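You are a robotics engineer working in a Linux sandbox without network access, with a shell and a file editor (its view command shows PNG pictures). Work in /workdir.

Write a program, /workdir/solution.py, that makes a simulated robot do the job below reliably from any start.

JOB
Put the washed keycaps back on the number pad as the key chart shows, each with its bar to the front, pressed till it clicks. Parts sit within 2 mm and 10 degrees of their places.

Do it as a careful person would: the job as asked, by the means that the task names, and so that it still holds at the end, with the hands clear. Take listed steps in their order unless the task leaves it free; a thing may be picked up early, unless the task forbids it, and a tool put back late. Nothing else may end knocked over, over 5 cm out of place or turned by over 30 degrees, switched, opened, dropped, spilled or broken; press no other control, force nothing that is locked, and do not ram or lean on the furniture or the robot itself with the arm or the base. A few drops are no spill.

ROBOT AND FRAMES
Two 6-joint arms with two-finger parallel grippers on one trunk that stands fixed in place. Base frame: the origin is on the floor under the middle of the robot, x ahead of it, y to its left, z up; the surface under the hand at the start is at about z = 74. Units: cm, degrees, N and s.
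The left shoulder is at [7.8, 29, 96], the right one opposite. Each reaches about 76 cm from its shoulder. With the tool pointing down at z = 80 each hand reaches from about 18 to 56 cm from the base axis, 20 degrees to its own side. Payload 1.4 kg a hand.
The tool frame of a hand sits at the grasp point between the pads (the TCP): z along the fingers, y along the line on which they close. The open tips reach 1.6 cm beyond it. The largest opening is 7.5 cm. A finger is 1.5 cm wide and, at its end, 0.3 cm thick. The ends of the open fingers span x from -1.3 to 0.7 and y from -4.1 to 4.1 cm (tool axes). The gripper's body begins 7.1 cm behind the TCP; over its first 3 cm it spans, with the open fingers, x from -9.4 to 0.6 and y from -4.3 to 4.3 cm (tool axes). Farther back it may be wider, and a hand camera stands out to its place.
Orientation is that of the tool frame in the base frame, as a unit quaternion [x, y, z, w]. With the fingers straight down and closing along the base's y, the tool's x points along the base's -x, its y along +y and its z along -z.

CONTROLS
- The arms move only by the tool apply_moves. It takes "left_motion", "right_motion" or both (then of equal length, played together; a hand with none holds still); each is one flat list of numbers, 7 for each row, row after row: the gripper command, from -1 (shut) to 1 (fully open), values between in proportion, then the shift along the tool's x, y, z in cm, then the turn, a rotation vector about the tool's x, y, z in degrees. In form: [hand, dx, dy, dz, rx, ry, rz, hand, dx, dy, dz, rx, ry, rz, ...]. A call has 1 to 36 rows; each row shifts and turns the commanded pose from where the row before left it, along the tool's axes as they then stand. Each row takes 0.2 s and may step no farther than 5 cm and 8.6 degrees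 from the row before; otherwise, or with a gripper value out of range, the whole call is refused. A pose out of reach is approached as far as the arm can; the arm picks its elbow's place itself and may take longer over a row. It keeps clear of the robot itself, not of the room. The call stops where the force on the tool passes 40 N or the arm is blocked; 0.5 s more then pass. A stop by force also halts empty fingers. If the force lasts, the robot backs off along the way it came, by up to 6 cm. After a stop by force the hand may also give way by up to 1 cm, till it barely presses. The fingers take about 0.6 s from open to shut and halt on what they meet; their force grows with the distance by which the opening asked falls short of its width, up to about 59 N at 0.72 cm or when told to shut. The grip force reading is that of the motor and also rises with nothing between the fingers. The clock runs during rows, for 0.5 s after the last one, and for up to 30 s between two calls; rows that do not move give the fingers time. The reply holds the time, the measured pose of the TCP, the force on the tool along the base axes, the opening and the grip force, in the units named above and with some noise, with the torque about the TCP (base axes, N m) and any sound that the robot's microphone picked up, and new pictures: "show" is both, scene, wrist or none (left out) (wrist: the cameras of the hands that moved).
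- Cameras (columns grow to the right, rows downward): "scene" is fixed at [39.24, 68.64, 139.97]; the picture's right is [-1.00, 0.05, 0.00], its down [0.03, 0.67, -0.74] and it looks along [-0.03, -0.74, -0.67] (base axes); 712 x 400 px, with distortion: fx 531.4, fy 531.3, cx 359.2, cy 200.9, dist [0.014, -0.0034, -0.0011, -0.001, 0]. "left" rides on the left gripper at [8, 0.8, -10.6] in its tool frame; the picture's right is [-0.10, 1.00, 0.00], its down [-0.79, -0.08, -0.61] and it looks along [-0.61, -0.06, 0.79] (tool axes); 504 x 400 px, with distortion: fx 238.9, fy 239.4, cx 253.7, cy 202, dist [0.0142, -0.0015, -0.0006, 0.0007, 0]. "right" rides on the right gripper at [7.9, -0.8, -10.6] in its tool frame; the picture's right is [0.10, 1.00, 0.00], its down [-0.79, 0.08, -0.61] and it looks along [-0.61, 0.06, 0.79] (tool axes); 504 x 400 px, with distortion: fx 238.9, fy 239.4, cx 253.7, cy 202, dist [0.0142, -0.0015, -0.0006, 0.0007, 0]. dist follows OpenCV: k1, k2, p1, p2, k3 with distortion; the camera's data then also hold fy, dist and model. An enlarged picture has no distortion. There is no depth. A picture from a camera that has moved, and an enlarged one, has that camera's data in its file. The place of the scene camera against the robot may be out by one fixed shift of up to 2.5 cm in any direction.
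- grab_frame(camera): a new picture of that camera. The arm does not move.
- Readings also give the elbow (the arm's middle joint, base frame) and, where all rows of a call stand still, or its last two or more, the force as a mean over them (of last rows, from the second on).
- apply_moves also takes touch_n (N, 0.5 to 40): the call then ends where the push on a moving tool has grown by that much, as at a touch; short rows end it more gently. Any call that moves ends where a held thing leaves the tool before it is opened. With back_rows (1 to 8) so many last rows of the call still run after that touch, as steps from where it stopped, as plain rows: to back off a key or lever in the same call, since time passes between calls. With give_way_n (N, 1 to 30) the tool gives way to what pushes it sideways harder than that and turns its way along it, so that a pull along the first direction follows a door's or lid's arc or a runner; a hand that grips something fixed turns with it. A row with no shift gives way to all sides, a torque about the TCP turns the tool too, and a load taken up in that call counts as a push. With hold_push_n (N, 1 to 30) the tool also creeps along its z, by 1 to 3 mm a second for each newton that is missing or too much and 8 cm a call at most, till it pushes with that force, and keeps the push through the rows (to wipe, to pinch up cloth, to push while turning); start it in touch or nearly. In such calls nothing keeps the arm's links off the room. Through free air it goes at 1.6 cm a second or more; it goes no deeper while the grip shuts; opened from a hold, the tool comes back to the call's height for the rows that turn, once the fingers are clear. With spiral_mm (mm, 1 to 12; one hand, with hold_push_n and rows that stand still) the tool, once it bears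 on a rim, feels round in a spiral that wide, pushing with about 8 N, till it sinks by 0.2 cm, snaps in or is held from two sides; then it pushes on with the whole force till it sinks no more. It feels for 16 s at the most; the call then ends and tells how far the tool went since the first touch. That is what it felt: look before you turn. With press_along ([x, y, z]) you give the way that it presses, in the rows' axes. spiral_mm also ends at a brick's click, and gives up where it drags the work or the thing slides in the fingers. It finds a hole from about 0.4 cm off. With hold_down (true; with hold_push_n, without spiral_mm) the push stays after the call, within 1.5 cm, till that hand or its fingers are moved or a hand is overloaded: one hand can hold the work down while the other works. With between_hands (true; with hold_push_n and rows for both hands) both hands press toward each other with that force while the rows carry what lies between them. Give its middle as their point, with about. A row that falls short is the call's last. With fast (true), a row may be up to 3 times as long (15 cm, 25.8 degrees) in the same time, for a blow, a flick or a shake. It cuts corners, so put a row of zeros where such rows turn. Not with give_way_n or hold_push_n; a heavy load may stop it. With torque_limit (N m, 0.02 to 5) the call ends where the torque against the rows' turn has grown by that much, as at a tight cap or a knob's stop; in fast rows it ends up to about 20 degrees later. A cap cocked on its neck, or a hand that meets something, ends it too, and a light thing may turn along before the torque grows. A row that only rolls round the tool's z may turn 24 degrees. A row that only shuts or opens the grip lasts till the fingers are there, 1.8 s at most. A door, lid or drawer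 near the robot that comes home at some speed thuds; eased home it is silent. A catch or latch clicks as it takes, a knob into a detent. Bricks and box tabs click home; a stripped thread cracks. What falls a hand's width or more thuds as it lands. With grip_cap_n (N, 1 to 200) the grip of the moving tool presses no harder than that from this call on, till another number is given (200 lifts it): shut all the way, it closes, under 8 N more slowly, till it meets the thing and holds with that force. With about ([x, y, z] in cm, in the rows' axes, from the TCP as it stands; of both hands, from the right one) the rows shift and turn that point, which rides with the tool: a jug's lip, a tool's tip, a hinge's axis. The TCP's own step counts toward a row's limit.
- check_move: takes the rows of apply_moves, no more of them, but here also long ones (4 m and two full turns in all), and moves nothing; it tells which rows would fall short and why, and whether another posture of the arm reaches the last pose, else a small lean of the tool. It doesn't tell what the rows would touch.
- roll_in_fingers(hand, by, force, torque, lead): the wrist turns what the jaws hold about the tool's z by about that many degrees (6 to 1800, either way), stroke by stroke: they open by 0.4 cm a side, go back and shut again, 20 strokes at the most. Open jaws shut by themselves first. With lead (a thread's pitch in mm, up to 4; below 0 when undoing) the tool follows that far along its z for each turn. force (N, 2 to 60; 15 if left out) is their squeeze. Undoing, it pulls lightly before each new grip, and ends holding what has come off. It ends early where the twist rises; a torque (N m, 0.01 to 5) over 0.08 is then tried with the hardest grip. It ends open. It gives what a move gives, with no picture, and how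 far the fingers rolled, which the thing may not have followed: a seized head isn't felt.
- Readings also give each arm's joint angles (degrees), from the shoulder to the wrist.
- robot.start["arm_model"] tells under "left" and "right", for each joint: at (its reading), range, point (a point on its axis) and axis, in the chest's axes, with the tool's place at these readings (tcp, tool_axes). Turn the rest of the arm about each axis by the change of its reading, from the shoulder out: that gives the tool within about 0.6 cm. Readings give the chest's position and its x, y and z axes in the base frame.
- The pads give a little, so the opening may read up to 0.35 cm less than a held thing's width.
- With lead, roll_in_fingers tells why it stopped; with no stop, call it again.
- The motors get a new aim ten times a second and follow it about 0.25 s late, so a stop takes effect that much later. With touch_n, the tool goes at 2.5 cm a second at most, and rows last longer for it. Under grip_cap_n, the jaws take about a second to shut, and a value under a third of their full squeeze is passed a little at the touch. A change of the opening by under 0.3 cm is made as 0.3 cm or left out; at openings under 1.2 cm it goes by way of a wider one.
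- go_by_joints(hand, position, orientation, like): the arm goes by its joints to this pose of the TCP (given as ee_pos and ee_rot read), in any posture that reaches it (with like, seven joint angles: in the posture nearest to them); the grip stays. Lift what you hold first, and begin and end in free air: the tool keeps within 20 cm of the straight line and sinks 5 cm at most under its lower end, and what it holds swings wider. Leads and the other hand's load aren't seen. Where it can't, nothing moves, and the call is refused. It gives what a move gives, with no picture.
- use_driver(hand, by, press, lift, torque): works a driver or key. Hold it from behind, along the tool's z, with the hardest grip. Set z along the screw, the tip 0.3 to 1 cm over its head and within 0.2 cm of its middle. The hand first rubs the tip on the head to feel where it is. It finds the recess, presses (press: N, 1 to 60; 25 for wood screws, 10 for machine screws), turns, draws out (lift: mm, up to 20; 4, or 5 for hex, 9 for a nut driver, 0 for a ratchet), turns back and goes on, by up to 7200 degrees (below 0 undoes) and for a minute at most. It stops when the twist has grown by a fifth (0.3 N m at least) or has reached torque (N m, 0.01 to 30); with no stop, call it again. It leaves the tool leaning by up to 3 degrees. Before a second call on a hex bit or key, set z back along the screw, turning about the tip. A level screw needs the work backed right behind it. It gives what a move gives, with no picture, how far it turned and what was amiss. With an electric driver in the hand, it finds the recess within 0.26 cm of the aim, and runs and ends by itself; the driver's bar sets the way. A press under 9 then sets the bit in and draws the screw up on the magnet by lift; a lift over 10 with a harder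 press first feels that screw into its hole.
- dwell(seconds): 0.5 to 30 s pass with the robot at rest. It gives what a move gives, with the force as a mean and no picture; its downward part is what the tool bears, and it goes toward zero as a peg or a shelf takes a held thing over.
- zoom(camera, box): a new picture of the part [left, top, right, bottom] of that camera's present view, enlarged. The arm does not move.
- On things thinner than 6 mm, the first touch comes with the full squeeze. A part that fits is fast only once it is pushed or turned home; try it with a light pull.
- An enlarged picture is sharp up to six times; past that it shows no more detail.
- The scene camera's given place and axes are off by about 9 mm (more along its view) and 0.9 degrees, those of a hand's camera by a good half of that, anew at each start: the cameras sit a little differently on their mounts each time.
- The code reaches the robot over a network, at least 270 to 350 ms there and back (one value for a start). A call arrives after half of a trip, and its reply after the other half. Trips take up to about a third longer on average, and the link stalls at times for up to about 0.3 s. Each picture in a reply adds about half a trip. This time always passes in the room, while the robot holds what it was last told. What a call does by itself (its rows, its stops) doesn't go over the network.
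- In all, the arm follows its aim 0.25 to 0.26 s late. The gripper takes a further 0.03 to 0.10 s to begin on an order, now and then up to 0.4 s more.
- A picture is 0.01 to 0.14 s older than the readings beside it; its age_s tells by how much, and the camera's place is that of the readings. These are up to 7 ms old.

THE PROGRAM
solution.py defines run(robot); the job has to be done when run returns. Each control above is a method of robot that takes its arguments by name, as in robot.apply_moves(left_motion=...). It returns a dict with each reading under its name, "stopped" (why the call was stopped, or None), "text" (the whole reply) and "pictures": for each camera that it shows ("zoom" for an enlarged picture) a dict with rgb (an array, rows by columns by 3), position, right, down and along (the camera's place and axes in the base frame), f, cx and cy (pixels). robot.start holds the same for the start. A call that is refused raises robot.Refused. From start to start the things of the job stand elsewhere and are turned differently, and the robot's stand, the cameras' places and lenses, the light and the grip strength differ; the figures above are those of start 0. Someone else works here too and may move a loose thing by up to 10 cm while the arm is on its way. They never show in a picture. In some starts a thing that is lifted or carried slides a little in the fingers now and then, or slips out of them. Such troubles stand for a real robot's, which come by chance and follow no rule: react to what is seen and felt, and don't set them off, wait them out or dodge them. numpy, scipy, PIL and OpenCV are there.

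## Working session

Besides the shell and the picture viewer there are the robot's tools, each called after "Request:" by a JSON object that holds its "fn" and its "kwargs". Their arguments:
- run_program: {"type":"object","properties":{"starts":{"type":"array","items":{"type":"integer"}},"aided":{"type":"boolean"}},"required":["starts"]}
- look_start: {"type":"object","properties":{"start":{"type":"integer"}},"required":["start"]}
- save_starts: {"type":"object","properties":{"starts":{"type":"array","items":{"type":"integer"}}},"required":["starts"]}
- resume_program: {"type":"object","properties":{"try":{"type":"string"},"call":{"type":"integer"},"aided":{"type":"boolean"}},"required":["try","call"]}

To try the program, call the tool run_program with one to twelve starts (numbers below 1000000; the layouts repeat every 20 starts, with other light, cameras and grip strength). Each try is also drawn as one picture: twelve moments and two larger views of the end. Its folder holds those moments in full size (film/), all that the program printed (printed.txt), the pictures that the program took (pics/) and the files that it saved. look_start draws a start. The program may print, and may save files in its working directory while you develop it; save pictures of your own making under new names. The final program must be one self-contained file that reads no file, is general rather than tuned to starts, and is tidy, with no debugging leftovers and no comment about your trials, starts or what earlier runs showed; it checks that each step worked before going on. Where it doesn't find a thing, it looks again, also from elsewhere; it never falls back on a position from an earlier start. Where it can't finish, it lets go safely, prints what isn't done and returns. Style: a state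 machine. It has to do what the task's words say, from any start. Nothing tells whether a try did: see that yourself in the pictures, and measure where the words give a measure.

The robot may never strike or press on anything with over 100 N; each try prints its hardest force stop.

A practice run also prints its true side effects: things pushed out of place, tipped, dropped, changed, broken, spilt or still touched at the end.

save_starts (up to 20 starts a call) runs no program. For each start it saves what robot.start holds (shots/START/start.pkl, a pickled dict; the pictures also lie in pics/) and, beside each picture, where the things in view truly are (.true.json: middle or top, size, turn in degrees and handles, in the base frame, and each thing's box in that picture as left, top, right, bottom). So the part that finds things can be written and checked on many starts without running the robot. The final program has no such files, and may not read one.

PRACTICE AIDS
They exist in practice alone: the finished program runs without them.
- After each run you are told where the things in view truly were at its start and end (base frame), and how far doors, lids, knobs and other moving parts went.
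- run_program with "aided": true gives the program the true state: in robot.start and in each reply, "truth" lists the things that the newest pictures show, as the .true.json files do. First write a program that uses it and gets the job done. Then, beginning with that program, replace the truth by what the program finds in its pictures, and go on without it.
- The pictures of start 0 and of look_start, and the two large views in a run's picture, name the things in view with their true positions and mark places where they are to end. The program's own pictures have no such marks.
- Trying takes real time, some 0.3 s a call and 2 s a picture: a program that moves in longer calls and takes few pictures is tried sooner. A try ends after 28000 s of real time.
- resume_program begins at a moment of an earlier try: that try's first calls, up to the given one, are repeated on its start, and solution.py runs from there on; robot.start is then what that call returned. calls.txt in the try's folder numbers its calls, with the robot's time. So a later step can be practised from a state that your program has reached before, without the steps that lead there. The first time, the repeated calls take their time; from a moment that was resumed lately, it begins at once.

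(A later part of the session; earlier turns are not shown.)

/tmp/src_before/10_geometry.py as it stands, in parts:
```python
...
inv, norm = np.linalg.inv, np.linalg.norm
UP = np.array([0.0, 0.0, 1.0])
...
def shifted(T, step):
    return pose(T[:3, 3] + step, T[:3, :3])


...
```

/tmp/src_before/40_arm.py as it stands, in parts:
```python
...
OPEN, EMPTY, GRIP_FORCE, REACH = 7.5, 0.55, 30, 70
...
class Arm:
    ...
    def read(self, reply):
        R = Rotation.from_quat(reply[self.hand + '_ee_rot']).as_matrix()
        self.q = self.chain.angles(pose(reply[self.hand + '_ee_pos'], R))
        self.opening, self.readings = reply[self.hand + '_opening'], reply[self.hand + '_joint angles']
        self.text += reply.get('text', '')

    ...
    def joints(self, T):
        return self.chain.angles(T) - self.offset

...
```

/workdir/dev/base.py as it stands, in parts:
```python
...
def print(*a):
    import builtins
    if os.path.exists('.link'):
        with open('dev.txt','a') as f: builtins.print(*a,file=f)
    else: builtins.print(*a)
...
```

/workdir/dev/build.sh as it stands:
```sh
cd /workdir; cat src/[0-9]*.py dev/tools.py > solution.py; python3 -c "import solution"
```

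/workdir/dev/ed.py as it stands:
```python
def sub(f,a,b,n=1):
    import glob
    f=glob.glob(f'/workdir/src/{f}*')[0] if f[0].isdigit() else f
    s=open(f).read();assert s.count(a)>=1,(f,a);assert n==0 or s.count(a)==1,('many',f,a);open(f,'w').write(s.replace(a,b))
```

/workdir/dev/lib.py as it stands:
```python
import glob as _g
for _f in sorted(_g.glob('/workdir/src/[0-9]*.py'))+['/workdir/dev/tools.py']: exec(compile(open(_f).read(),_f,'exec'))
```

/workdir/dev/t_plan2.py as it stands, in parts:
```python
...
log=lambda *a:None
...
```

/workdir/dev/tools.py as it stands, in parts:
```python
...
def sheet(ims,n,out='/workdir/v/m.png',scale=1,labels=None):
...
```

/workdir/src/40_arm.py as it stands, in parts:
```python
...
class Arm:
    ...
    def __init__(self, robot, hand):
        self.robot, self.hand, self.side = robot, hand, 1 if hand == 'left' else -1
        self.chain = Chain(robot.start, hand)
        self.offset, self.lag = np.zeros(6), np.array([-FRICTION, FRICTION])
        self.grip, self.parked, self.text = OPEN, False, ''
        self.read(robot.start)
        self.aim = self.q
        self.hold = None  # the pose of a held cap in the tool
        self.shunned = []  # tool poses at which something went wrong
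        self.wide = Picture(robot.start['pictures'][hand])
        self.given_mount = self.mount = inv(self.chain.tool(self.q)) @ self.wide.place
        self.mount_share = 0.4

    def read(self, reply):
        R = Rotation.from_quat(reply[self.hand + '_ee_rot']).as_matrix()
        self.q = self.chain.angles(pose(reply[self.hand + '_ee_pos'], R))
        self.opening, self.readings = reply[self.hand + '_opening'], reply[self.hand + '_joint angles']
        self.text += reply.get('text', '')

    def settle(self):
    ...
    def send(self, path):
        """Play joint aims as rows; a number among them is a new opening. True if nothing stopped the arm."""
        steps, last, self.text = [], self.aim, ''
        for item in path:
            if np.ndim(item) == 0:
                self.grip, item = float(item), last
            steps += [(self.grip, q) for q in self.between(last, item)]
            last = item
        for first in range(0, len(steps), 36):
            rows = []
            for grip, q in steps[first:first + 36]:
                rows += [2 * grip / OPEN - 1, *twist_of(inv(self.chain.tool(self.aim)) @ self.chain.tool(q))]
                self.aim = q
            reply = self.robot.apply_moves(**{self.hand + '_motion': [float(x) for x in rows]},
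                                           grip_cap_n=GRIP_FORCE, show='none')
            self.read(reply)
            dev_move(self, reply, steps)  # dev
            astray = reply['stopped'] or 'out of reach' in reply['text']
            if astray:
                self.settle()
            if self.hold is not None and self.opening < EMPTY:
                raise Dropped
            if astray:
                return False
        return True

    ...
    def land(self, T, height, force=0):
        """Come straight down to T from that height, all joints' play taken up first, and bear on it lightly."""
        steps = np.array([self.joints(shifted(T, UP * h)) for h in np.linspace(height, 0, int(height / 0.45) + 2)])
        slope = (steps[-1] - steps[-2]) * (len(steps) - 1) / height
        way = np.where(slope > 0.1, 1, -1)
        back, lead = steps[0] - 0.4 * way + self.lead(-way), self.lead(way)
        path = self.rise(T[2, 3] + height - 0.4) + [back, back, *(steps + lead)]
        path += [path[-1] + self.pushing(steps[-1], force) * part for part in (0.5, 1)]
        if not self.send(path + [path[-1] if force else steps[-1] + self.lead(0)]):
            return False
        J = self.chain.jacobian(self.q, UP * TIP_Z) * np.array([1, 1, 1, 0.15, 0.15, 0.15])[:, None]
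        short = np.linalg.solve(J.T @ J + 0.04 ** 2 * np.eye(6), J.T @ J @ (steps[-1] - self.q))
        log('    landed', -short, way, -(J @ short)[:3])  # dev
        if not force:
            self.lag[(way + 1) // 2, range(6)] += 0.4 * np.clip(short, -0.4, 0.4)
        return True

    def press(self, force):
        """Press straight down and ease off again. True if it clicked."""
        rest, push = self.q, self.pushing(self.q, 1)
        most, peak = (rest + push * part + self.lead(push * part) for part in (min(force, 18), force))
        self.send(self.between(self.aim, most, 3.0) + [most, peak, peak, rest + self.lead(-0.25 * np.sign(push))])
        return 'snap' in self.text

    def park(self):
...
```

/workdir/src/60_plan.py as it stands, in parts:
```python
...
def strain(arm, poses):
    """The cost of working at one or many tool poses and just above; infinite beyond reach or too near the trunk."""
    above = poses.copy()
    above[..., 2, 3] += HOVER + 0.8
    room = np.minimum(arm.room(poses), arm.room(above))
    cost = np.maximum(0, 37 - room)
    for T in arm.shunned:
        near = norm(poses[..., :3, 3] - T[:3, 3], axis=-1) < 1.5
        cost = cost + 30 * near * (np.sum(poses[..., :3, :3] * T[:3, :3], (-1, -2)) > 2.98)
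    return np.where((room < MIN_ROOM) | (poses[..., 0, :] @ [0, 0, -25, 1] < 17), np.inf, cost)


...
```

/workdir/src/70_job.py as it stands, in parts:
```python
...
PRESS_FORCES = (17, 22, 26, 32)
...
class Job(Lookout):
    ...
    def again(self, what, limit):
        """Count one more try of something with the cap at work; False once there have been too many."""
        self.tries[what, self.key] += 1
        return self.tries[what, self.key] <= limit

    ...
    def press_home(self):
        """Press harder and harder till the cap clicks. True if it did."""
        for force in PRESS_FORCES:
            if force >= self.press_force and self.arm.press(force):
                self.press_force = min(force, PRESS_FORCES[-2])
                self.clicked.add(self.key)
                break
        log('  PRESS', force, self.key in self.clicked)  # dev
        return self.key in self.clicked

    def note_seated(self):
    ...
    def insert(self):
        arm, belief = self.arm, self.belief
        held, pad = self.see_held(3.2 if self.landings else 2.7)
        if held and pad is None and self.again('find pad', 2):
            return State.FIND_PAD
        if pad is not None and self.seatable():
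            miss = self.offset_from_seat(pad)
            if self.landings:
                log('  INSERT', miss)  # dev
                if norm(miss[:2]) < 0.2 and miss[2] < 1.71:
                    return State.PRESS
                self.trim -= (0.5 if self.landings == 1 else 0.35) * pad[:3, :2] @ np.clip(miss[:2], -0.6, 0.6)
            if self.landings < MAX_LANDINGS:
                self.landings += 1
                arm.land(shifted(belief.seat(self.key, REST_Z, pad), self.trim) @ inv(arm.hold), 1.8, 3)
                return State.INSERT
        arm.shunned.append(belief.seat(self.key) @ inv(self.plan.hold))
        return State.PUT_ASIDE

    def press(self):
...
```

```bash
cd /workdir && sed -n '/^224 APPROACH/,/^262 /p' runs/041_start1313/dev.txt | cut -c1-260 | grep -v 'pad miss\|capmiss' | head -70; echo; sed -n '/^85 APPROACH/,/^10[0-9] APP/p' runs/041_start1313/dev.txt | cut -c1-330 | grep -v 'pad miss\|capmiss' | head -50
```

```text
224 APPROACH three 329
  plan left tilt 15  0 [57.39 22.84 74.  ]
  read three 0.96 eight 0.85
    cap three [57.42 22.94 73.95] -78 miss [ 0.12 -0.24  0.42]
226 GRASP three 331
    landed [ 0.05 -0.14  0.15 -0.04  0.14 -0.02] [-1  1  1 -1 -1 -1] [0.   0.09 0.06]
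  follow 1.0
    cap three [57.46 22.85 73.99] -79 miss [ 0.02 -0.18  0.5 ]
  at grasp [-0.03  0.19  0.07]
  shut 1.4
229 CARRY three 334
  grip 0.72 [0.   0.19] 37
230 INSERT three 337
  held [-0.01 -0.02 -0.06  0.37  0.61 -0.56] 1.0 1.4
  pad 0.99
  grip 0.78 [-0.    0.22] 37
    landed [-0.27 -0.19  0.38 -0.03 -0.03 -0.17] [-1  1  1 -1 -1 -1] [-0.25 -0.13 -0.01]
232 INSERT three 341
  held [-0.01  0.01 -0.07  2.27  0.81 -0.02] 1.0 1.4
  pad 0.98
  grip 0.79 [-0.    0.21] 32
  INSERT [ 0.17 -0.13  1.72  2.14  0.06  0.3 ]
   TEXT 234 ['heard: snap']
    landed [-0.26 -0.05  0.43 -0.4   0.29 -0.05] [-1  1  1 -1 -1 -1] [-0.11 -0.1  -0.14]
234 INSERT three 346
  held [-0.01  0.02 -0.08  2.38  0.8   0.11] 1.0 1.38
  pad 0.99
  grip 0.8 [-0.    0.21] 32
  INSERT [ 0.    0.03  1.48  0.53  0.11 -0.07]
235 PRESS three 347
   TEXT 238 ['stopped in row 9 (left hand): the arm was blocked; the commanded pose is now the measured one']
  PRESS 32 False
  held [-0.01  0.02 -0.08  2.3   0.3   0.04] 1.0 1.38
  pad 0.99
240 RELEASE three 360
241 FREE three 362
  rose 2.04
241 CHOOSE three 362
241 PUSH three 362
  pad 0.94
  print three [ 0.01 -0.08 -0.01 -0.39  0.07 -0.07] 1.0
  !Poke [-0.05  0.23  2.16]
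    landed [-0.14  0.14  0.01 -0.16 -0.05 -0.35] [-1  1  1 -1 -1 -1] [ 0.1  -0.13 -0.12]
  pad 0.96
  !Poke [ 0.07  0.   -0.03]
   TEXT 250 ['stopped in row 9 (right hand): the arm was blocked (hand on something outside); the commanded pose is now the measured one']
  PRESS 32 False
251 CHOOSE three 381
251 PUSH three 381
  pad 0.93
  print three [ 0.01 -0.08 -0.01 -0.34  0.2  -0.02] 1.0
  !Poke [-0.05 -0.06  1.48]
    landed [-0.11  0.05  0.39 -0.17 -0.03 -0.09] [-1  1  1 -1 -1 -1] [-0.06 -0.18 -0.21]
  pad 0.96
  !Poke [-0.06 -0.07 -0.02]
   TEXT 258 ['stopped in row 9 (right hand): the arm was blocked (hand on something outside); the commanded pose is now the measured one']
  PRESS 32 False
259 CHOOSE three 394
  seating cost 20.6
259 APPROACH two 394
  plan right tilt 15  0 [ 49.25 -19.89  74.  ]
  read two 0.96 dot 0.82
    cap two [ 49.33 -19.95  73.95] -111 miss [0.13 0.05 0.69]
261 GRASP two 398
    landed [ 0.05  0.12 -0.08 -0.03 -0.04  0.23] [-1  1  1 -1 -1 -1] [ 0.02  0.05 -0.05]
  follow 1.0
    cap two [ 49.33 -19.9   73.95] -110 miss [0.1  0.2  0.53]
  at grasp [ 0.07 -0.03  0.02]
  shut 1.47
264 CARRY two 401

85 APPROACH slash 115
  plan left tilt 25  0 [31.21 -2.01 74.  ]
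   TEXT 88 ["left hand out of reach, approached as far as the arm can: row 15 (row 15: the arm would meet the robot's body; short by 0.9 cm and 0.0 degrees)"]
  read slash 0.97 minus 0.71
    cap slash [31.17 -2.11 73.96] -91 miss [ 0.14 -0.28  0.63]
91 GRASP slash 121
   TEXT 92 ["left hand out of reach, approached as far as the arm can: row 3 (row 3: the arm would meet the robot's body; short by 0.7 cm and 1.0 degrees)"]
   TEXT 94 ["left hand out of reach, approached as far as the arm can: row 3 (row 3: the arm would meet the robot's body; short by 0.8 cm and 1.0 degrees)"]
   TEXT 96 ["left hand out of reach, approached as far as the arm can: row 3 (row 3: the arm would meet the robot's body; short by 0.8 cm and 1.0 degrees)"]
   TEXT 98 ["left hand out of reach, approached as far as the arm can: row 3 (row 3: the arm would meet the robot's body; short by 0.7 cm and 1.0 degrees)"]
   TEXT 100 ["left hand out of reach, approached as far as the arm can: row 3 (row 3: the arm would meet the robot's body; short by 0.9 cm and 1.0 degrees)"]
   TEXT 102 ["left hand out of reach, approached as far as the arm can: row 3 (row 3: the arm would meet the robot's body; short by 0.9 cm and 1.0 degrees)"]
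   TEXT 104 ["left hand out of reach, approached as far as the arm can: row 3 (row 3: the arm would meet the robot's body; short by 0.9 cm and 1.0 degrees)"]
  shut 0.0
  !Missed 0.0
106 RELEASE slash 130
107 CHOOSE slash 131
  seating cost 39.7
107 APPROACH slash 132
```

```bash
cd /workdir && sed -n '/^65 APPROACH/,/^125 /p' runs/041_start1212/dev.txt | cut -c1-400 | grep -v 'pad miss\|capmiss' | head -130
```

```text
65 APPROACH star 82
  plan left tilt 0  0 [50.7  26.07 74.  ]
  read star 0.96 plus 0.69
    cap star [50.7  26.16 73.99] 140 miss [ 0.14  0.99 -0.21]
67 GRASP star 85
    landed [ 0.21 -0.15 -0.05  0.09 -0.13 -0.09] [-1  1  1 -1 -1 -1] [0.05 0.11 0.13]
  follow 1.0
    cap star [50.69 26.05 74.01] 140 miss [-0.02  0.08  0.33]
  at grasp [0.06 0.14 0.08]
   TEXT 70 ['stopped in row 1 (left hand): the force on the tool passed its limit at 40 N (the readings are from after the stop); the commanded pose is now the measured one']
  shut 1.4
71 CARRY star 89
  grip 0.72 [-0.  0.] 21
   TEXT 72 ['stopped in row 7 (left hand): the held thing left the tool; the commanded pose is now the measured one']
  !Dropped [50.14 24.04 78.43]
73 LOST star 91
73 SEARCH star 91
  read dot 0.51 four 0.44
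  fallen -91 (array([51.11, 23.06, 74.4 ]), 102)
  read eight 0.71 nine 0.71
  fallen -91 (array([62.43, 18.08, 74.03]), 180)
  read star 0.53 dot 0.52
  fallen -91 (array([67.96, -4.29, 74.5 ]), 102)
  read eight 0.69 nine 0.68
  fallen -91 (array([ 72.31, -14.65,  75.21]), 102)
  fallen -91 (array([51.72, 20.76, 75.95]), 102)
  fallen 8 (array([42.82, 21.05, 75.49]), 180)
  fallen -91 (array([57.34, 25.74, 75.73]), 0)
  fallen -91 (array([47.33, 32.48, 74.93]), 102)
  fallen 8 (array([41.95, 26.57, 74.64]), 180)
  fallen 0 
  fallen -91 (array([52.06, 18.75, 74.45]), 102)
  fallen 24 (array([44.25, 19.86, 74.36]), 1)
  fallen 0 
  read minus 0.75 slash 0.74
  fallen 26 (array([44.24, 19.86, 74.42]), 1)
  read dot 0.69 slash 0.62
    cap star [44.22 19.87 73.89] 159 miss [0.11 0.29 0.93]
81 SEARCH star 125
81 CHOOSE star 125
  seating cost 22.2
81 APPROACH star 125
  plan left tilt 0  0 [44.22 19.87 74.  ]
  read plus 0.96 dot 0.74
    cap plus [43.15 20.   73.98] -111 miss [0.04 1.03 0.21]
83 LOST star 128
83 SEARCH star 128
  read slash 0.37 enter 0.35
  fallen -20 (array([50.88, 25.15, 75.18]), 84)
  read eight 0.72 six 0.72
  fallen -91 (array([62.92, 19.09, 74.73]), 0)
  fallen 29 (array([41.94, 20.66, 74.81]), 101)
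  fallen 30 (array([41.92, 20.67, 74.94]), 100)
  fallen -91 (array([52.86, 18.81, 76.  ]), 102)
  fallen -91 (array([41.43, 28.49, 75.08]), 102)
  fallen 8 (array([35.91, 22.39, 75.24]), 180)
  fallen 0 
  fallen -91 (array([47.52, 15.81, 75.63]), 101)
  fallen 0 
  fallen 10 (array([51.08, 11.97, 77.65]), 102)
  read seven 0.72 one 0.7
  fallen 33 (array([41.86, 20.67, 75.26]), 100)
89 SEARCH star 160
89 CHOOSE star 160
  seating cost 85.0
  regrasp cost 143.9
89 APPROACH star 161
  plan left tilt -15 regrasp 100 [41.37 20.85 74.91]
  read plus 0.95 dot 0.7
    cap plus [43.03 20.08 74.04] -111 miss [-0.09  0.42 -0.13]
91 LOST star 164
91 SEARCH star 164
  read star 0.4 dot 0.39
  fallen -20 (array([48.7 , 25.94, 74.86]), 102)
  read minus 0.75 dot 0.71
  fallen -91 (array([61.78, 19.04, 74.37]), 180)
  fallen 17 (array([42.06, 20.57, 75.76]), 0)
  fallen 9 (array([35.46, 22.4 , 75.46]), 102)
  fallen 13 (array([44.11, 19.87, 74.93]), 101)
  fallen -91 (array([38.92, 29.07, 75.87]), 102)
  fallen 4 (array([35.66, 23.09, 74.97]), 102)
  fallen 0 
  fallen -91 (array([44.47, 14.98, 76.21]), 101)
  fallen 0 
  fallen 8 (array([49.28, 12.86, 76.  ]), 0)
  pad 0.0
  fallen 13 (array([42.19, 20.53, 75.09]), 0)
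97 SEARCH star 191
  pad 0.98
  read dot 0.65 one 0.57
  fallen -91 (array([ 74.78, -29.56,  75.03]), 1)
  fallen 2 (array([50.78,  7.12, 77.82]), 102)
  fallen 9 (array([41.96,  7.26, 75.46]), 0)
  fallen 3 (array([52.36,  6.89, 75.98]), 102)
  fallen -91 (array([45.94, 18.28, 74.93]), 102)
  fallen 8 (array([42.29, 12.68, 74.72]), 102)
  fallen 0 
  fallen 3 (array([50.93,  7.13, 77.91]), 102)
  fallen 8 (array([42.09,  6.65, 74.66]), 102)
  fallen -2 (array([52.25,  6.75, 75.83]), 0)
102 SEARCH star 217
  read six 0.71 eight 0.71
  fallen -91 (array([61.46, 19.11, 74.41]), 180)
  sweep [41.86 20.67 75.06] 0.41 [36.17 18.02 74.  ]
  sweep [41.86  8.67 75.06] 0.5 [36.42 11.9  74.  ]
  sweep [41.86 32.67 75.06] 0.54 [35.8 37.9 74. ]
  sweep [53.86 20.67 75.06] 0.42 [59.46 20.32 74.  ]
  sweep [53.86  8.67 75.06] 0.51 [57.59  3.23 74.  ]
  sweep [53.86 32.67 75.06] 0.42 [56.71 31.65 74.  ]
111 SEARCH star 235
  read one 0.5 star 0.46
  fallen -91 (array([51.64, 24.04, 74.72]), 102)
  fallen 6 (array([42.17, 20.36, 74.52]), 103)
  fallen 8 (array([33.41, 19.73, 75.88]), 102)
  fallen 5 (array([44.16, 19.73, 74.32]), 0)
  fallen 0 
  fallen 0 
  fallen 0 
  fallen 9 (array([41.81, 11.42, 76.18]), 103)
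  fallen 8 (array([35.16, 18.15, 75.62]), 102)
  fallen 11 (array([47.5 , 12.71, 75.95]), 102)
115 SEARCH star 254
  pad 0.99
  read one 0.71 dot 0.67
  fallen -91 (array([61.61, 18.16, 74.52]), 102)
  read dot 0.58 seven 0.48
  fallen -91 (array([65.56, -2.45, 74.91]), 0)
  fallen -91 (array([47.13, 10.79, 76.02]), 0)
  fallen 7 (array([42.14,  7.18, 74.76]), 102)
  fallen 2 (array([52.22,  6.9 , 76.08]), 1)
```

```bash
cd /workdir && grep -n "\.text\b" src/*.py | grep -v '# dev' ; cat > /tmp/e.py <<'EOF'
exec(open('/workdir/dev/ed.py').read())
sub('40',"self.grip, self.parked, self.text = OPEN, False, ''","self.grip, self.parked, self.snapped = OPEN, False, False")
sub('40',"        self.text += reply.get('text', '')\n","        self.snapped |= 'snap' in reply.get('text', '')\n")
sub('40',"steps, last, self.text = [], self.aim, ''","steps, last = [], self.aim")
sub('40','''        steps = np.array([self.joints(shifted(T, UP * h))''','''        self.snapped = False
        steps = np.array([self.joints(shifted(T, UP * h))''')
sub('40','''"""Press straight down and ease off again. True if it clicked."""''','''"""Press straight down and ease off again. True if it has clicked since the landing began."""''')
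sub('40',"        return 'snap' in self.text\n","        return self.snapped\n")
sub('70','''        for force in PRESS_FORCES:
            if force >= self.press_force and self.arm.press(force):
                self.press_force = min(force, PRESS_FORCES[-2])
                self.clicked.add(self.key)
                break
        log('  PRESS', force, self.key in self.clicked)  # dev
        return self.key in self.clicked
''','''        for force in PRESS_FORCES:
            if force >= self.press_force and not self.arm.snapped and self.arm.press(force):
                self.press_force = min(force, PRESS_FORCES[-2])
        if self.arm.snapped:
            self.clicked.add(self.key)
        log('  PRESS', self.press_force, self.key in self.clicked)  # dev
        return self.arm.snapped
''')
sub('70','''                if norm(miss[:2]) < 0.2 and miss[2] < 1.71:''','''                if norm(miss[:2]) < (0.5 if arm.snapped else 0.2) and miss[2] < 1.71:''')
sub('60','''    cost = np.maximum(0, 37 - room)
''','''    wrist_x = poses[..., 0, :] @ [0, 0, -25, 1]
    cost = np.maximum(0, 37 - room) + 6 * np.maximum(0, 23 - wrist_x)
''')
sub('60',"(poses[..., 0, :] @ [0, 0, -25, 1] < 17)","(wrist_x < 17)")
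EOF
python3 /tmp/e.py; bash dev/build.sh; grep -n "def insert" -A 22 src/70_job.py;  python3 dev/t_plan2.py a > /tmp/a3.txt; python3 - <<'EOF'
for a,b in zip(open('/tmp/a2.txt'),open('/tmp/a3.txt')):
    A,B=a.split()[:-1],b.split()[:-1];print(A[0],[(x,y) for x,y in zip(A,B) if x!=y],'NONE' in b)
EOF
python3 dev/t_plan2.py b 1 | tail -24; sed -n '/^70 APPROACH/,/^85 APP/p' runs/041_start1313/dev.txt | cut -c1-200| grep -v 'pad miss\|capmiss'; sed -n '/^80 APPROACH/,/^9[5-9] APP/p' runs/041_start1005/dev.txt | cut -c1-200| grep -v 'pad miss\|capmiss'
```

```text
src/40_arm.py:23:        self.grip, self.parked, self.text = OPEN, False, ''
src/40_arm.py:36:        self.text += reply.get('text', '')
src/40_arm.py:79:        steps, last, self.text = [], self.aim, ''
src/40_arm.py:167:        return 'snap' in self.text
252:    def insert(self):
253-        arm, belief = self.arm, self.belief
254-        held, pad = self.see_held(3.2 if self.landings else 2.7)
255-        if held and pad is None and self.again('find pad', 2):
256-            return State.FIND_PAD
257-        if pad is not None and self.seatable():
258-            miss = self.offset_from_seat(pad)
259-            if self.landings:
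260-                log('  INSERT', miss)  # dev
261-                if norm(miss[:2]) < (0.5 if arm.snapped else 0.2) and miss[2] < 1.71:
262-                    return State.PRESS
263-                self.trim -= (0.5 if self.landings == 1 else 0.35) * pad[:3, :2] @ np.clip(miss[:2], -0.6, 0.6)
264-            if self.landings < MAX_LANDINGS:
265-                self.landings += 1
266-                arm.land(shifted(belief.seat(self.key, REST_Z, pad), self.trim) @ inv(arm.hold), 1.8, 3)
267-                return State.INSERT
268-        arm.shunned.append(belief.seat(self.key) @ inv(self.plan.hold))
269-        return State.PUT_ASIDE
270-
271-    def press(self):
272-        arm = self.arm
273-        hold, arm.hold = arm.hold, None
274-        if self.press_home():
0 [] False
1 [] False
2 [] False
3 [] False
4 [] False
5 [] False
6 [('two:l40>l5', 'two:r45>l5')] False
7 [] False
8 [('lock:r40>l20', 'lock:r40>r30')] False
9 [('three:l0>l25', 'three:l0>l30')] False
10 [] False
11 [] False
12 [] False
13 [] False
14 [('minus:r20', 'minus:r25')] False
15 [] False
16 [] False
17 [('two:l40>l5', 'two:r40>l5')] False
18 [] False
19 [] False
[ 60. -13.] 102 3.6 plus:r30>30(102) l-20>45(37) r20 2.8
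[40.  1.] 102 0.7 two:r-25>45(32) l30 0.9
[31. 18.] 102 11.7 seven:l-25>45(32) l15 0.9
[41. 19.] 102 2.9 four:l45>-25(32) r20 0.9
[ 45. -13.] 180 7.9 seven:r-25>45(110) r-15>45(42) l5 1.6
[37. -7.] 102 4.0 nine:r-25>45(32) l5 0.9
[39.  4.] 102 0.2 one:r40>-25(37) l5 0.9
[61. 16.] 102 0.8 enter:l30>30(102) l-20>45(37) l5 2.6
[ 39. -12.] 102 2.4 four:r-25>45(32) l10 0.9
[ 59. -18.] 0 1.1 enter:r-25>l30 1.0
[ 45. -17.] 180 1.6 plus:r-20>45(115) l-15>45(42) l15 1.6
[57. 10.] 102 0.5 five:r45>-25(32) l5 0.9
[57.  5.] 180 1.4 minus:l40>-25(115) r-20>45(37) l15 1.6
[ 54. -13.] 102 2.4 plus:r15>15(102) l-20>45(37) r15 1.3
[52. 19.] 0 5.2 two:l10 0.3
[ 56. -10.] 180 2.0 star:r-25>45(110) r-15>45(42) l20 1.3
[57. 23.] 102 9.2 slash:l45>-25(32) r20 0.8
[45. -6.] 102 3.4 three:l40>-25(37) l10 0.8
[51. 16.] 102 1.6 lock:r45>-25(32) l25 0.8
[56. 28.] 102 1.3 two:l40>-25(37) l5 0.8
[45. 25.] 0 3.0 three:l5 0.3
[ 49. -19.] 102 1.2 one:r-20>45(37) l5 0.8
[59. 22.] 180 2.4 plus:l-25>45(110) r-15>45(42) r15 1.9
[55. -9.] 0 0.8 nine:r10 0.3
70 APPROACH slash 92
  plan right tilt 25  0 [ 36.17 -20.51  74.  ]
  read slash 0.95 dot 0.74
    cap slash [ 36.35 -20.28  73.93] -67 miss [ 0.17 -0.54  0.26]
74 GRASP slash 97
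    landed [ 0.12  0.01  0.08  0.25 -0.03 -0.1 ] [-1  1  1 -1 -1 -1] [-0.18 -0.01 -0.06]
  follow 1.0
    cap slash [ 36.32 -20.38  73.95] -67 miss [ 0.08 -0.54  0.84]
  at grasp [-0.23  0.07 -0.  ]
  shut 1.47
77 CARRY slash 100
  grip 0.72 [-0.    0.29] 33
78 INSERT slash 103
  held [ 0.01  0.29  0.04  1.38 -0.34 -1.42] 1.0 1.47
  pad 0.98
  grip 0.69 [-0.01  0.03] 34
    landed [-0.11  0.03  0.33 -0.23 -0.05 -0.17] [-1  1  1 -1 -1 -1] [-0.   -0.17 -0.18]
80 INSERT slash 106
  held [ 0.    0.36  0.07  7.48  0.66 -1.  ] 1.0 1.47
  pad 0.98
  grip 0.71 [-0.01  0.04] 0
81 PUT_ASIDE slash 107
  regrasp cost 5.2
82 CARRY slash 108
83 SET_DOWN slash 111
    landed [-0.07 -0.53 -0.08  1.02 -0.04  0.07] [-1  1  1 -1 -1 -1] [-0.09 -0.19  0.3 ]
84 RELEASE slash 113
85 CHOOSE slash 114
  seating cost 33.6
85 APPROACH slash 115
80 APPROACH slash 105
  plan right tilt 30  0 [ 44.54 -13.64  74.  ]
  read slash 0.96 minus 0.76
    cap slash [ 44.5  -13.76  73.97] -86 miss [0.19 1.71 0.02]
84 GRASP slash 110
    landed [ 0.04  0.02  0.36  0.13  0.07 -0.07] [-1  1  1 -1 -1 -1] [-0.3  -0.11 -0.15]
  follow 1.0
    cap slash [ 44.57 -13.78  74.  ] -87 miss [0.01 2.21 0.19]
  at grasp [-0.31 -0.06 -0.15]
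    landed [ 0.08  0.3  -0.33  0.28  0.04 -0.12] [-1  1  1 -1 -1 -1] [-0.05  0.06 -0.09]
  follow 1.0
    cap slash [ 44.56 -13.73  74.01] -87 miss [-0.01  2.1   0.06]
  at grasp [-0.03  0.02 -0.09]
  shut 1.5
89 CARRY slash 115
  grip 0.72 [0.28 0.  ] 29
90 INSERT slash 120
  held [-0.12  0.    0.11  0.32 -1.86 -2.02] 1.0 1.5
  pad 0.96
  grip 0.61 [0.43 0.02] 22
    landed [-0.15 -0.65  0.03  0.54  0.4   0.13] [-1  1  1 -1 -1 -1] [-0.02 -0.05  0.59]
92 INSERT slash 124
  held [  0.     0.     0.14   0.24 -18.17  -0.06] 1.0 1.49
  pad 0.95
  grip 0.61 [ 0.53 -0.  ] 0
93 PUT_ASIDE slash 125
  regrasp cost 5.4
94 CARRY slash 127
95 SET_DOWN slash 129
    landed [-0.1  -0.54  0.03  0.45 -0.02 -0.08] [-1  1  1 -1 -1 -1] [ 0.06 -0.08  0.41]
96 RELEASE slash 132
97 CHOOSE slash 133
  seating cost 8.6
97 APPROACH slash 134
```

```bash
cd /workdir && cat > /tmp/e.py <<'EOF'
exec(open('/workdir/dev/ed.py').read())
sub('60','''    wrist_x = poses[..., 0, :] @ [0, 0, -25, 1]
    cost = np.maximum(0, 37 - room) + 6 * np.maximum(0, 23 - wrist_x)
''','''    cost, wrist_x = np.maximum(0, 37 - room), poses[..., 0, :] @ [0, 0, -25, 1]
''')
EOF
python3 /tmp/e.py; sed -n '/^125 /,/^233 /p' runs/041_start1212/dev.txt | grep -v 'pad miss\|capmiss\|fallen -\|fallen [0-9] ' | cut -c1-100 | head -150; sed -n '/^233 APP/,/^242/p' runs/041_start1212/dev.txt | head -12
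```

```text
233 APPROACH lock 485
  plan left tilt 5  0 [37.25  7.11 74.  ]
  read lock 0.98 minus 0.79
    capmiss [-0.02  0.71] False
    cap lock [37.22  6.65 73.95] -90 miss [ 0.09  0.69 -0.66]
235 GRASP lock 487
    landed [ 0.04  0.04 -0.03  0.25 -0.02  0.13] [-1  1  1 -1 -1 -1] [-0.06  0.09 -0.01]
  follow 1.0
    capmiss [-0.12  0.  ] False
    cap lock [37.33  6.8  74.04] -90 miss [-0.08 -0.01 -1.05]
  at grasp [-0.07 -0.13 -0.16]
    landed [-0.11 -0.08  0.15  0.02 -0.01  0.1 ] [-1  1  1 -1 -1 -1] [-0.1  -0.01  0.  ]
```

View /workdir/runs/041_start1212/film.png

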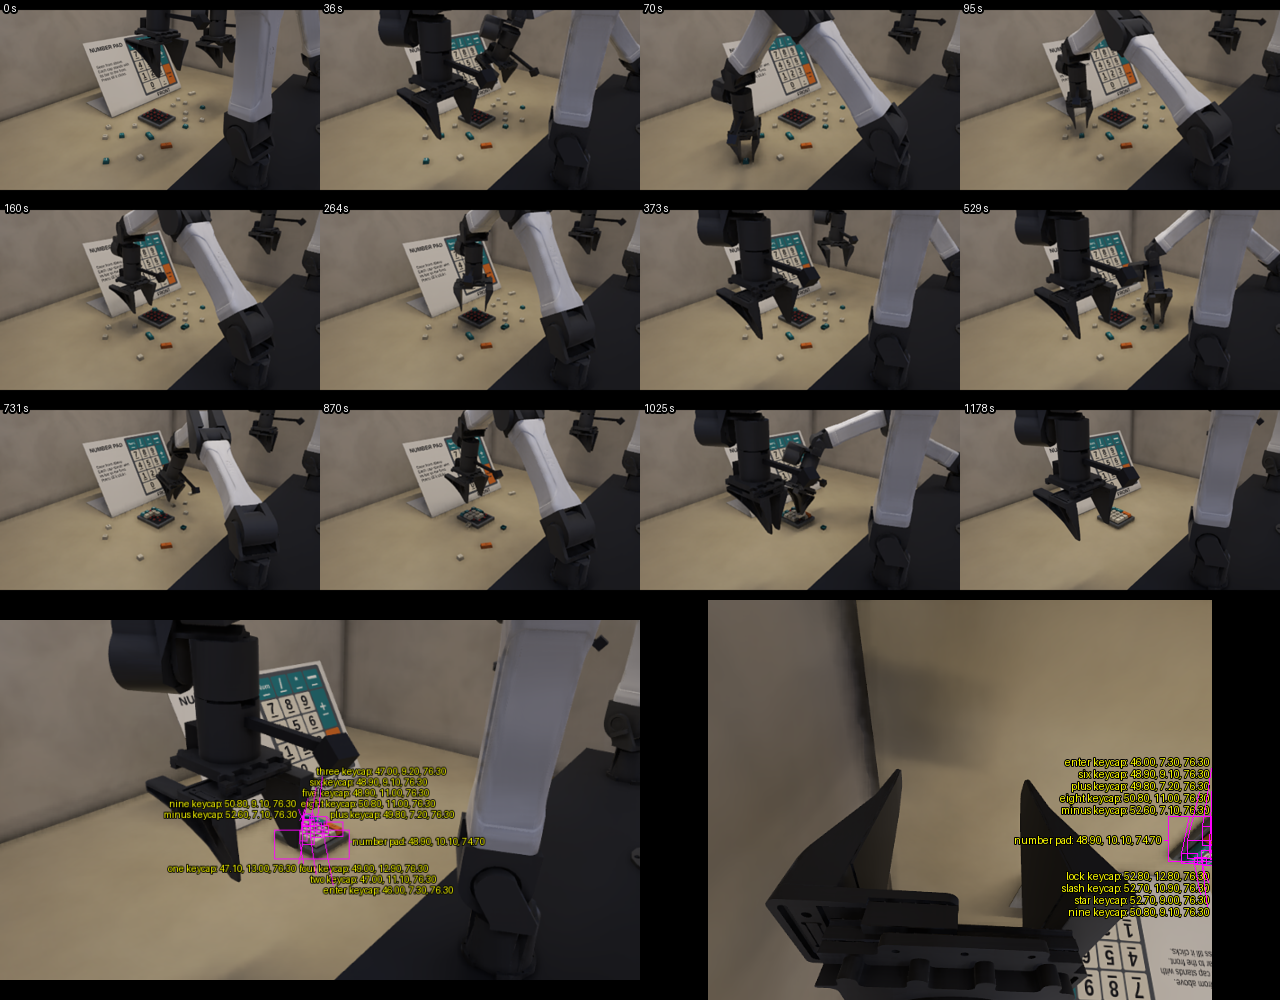

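```bash
cd /workdir && cat > dev/last.py <<'EOF'
exec(open('/workdir/dev/lib.py').read())
import sys
ds=sorted(sum((glob.glob(f'/workdir/runs/{a}*') for a in sys.argv[1:]),[]))
ims=[np.float32(cv2.imread(sorted(glob.glob(d+'/pics/*zoom.png'))[-1])[...,::-1]) for d in ds]
ims=[i*min(2.5,235/np.percentile(i,99)) for i in ims]
sheet(ims,4,scale=0.66,labels=[d.split('/')[-1] for d in ds])
EOF
python3 dev/last.py 041; bash dev/build.sh
```

```text
(no output)
```

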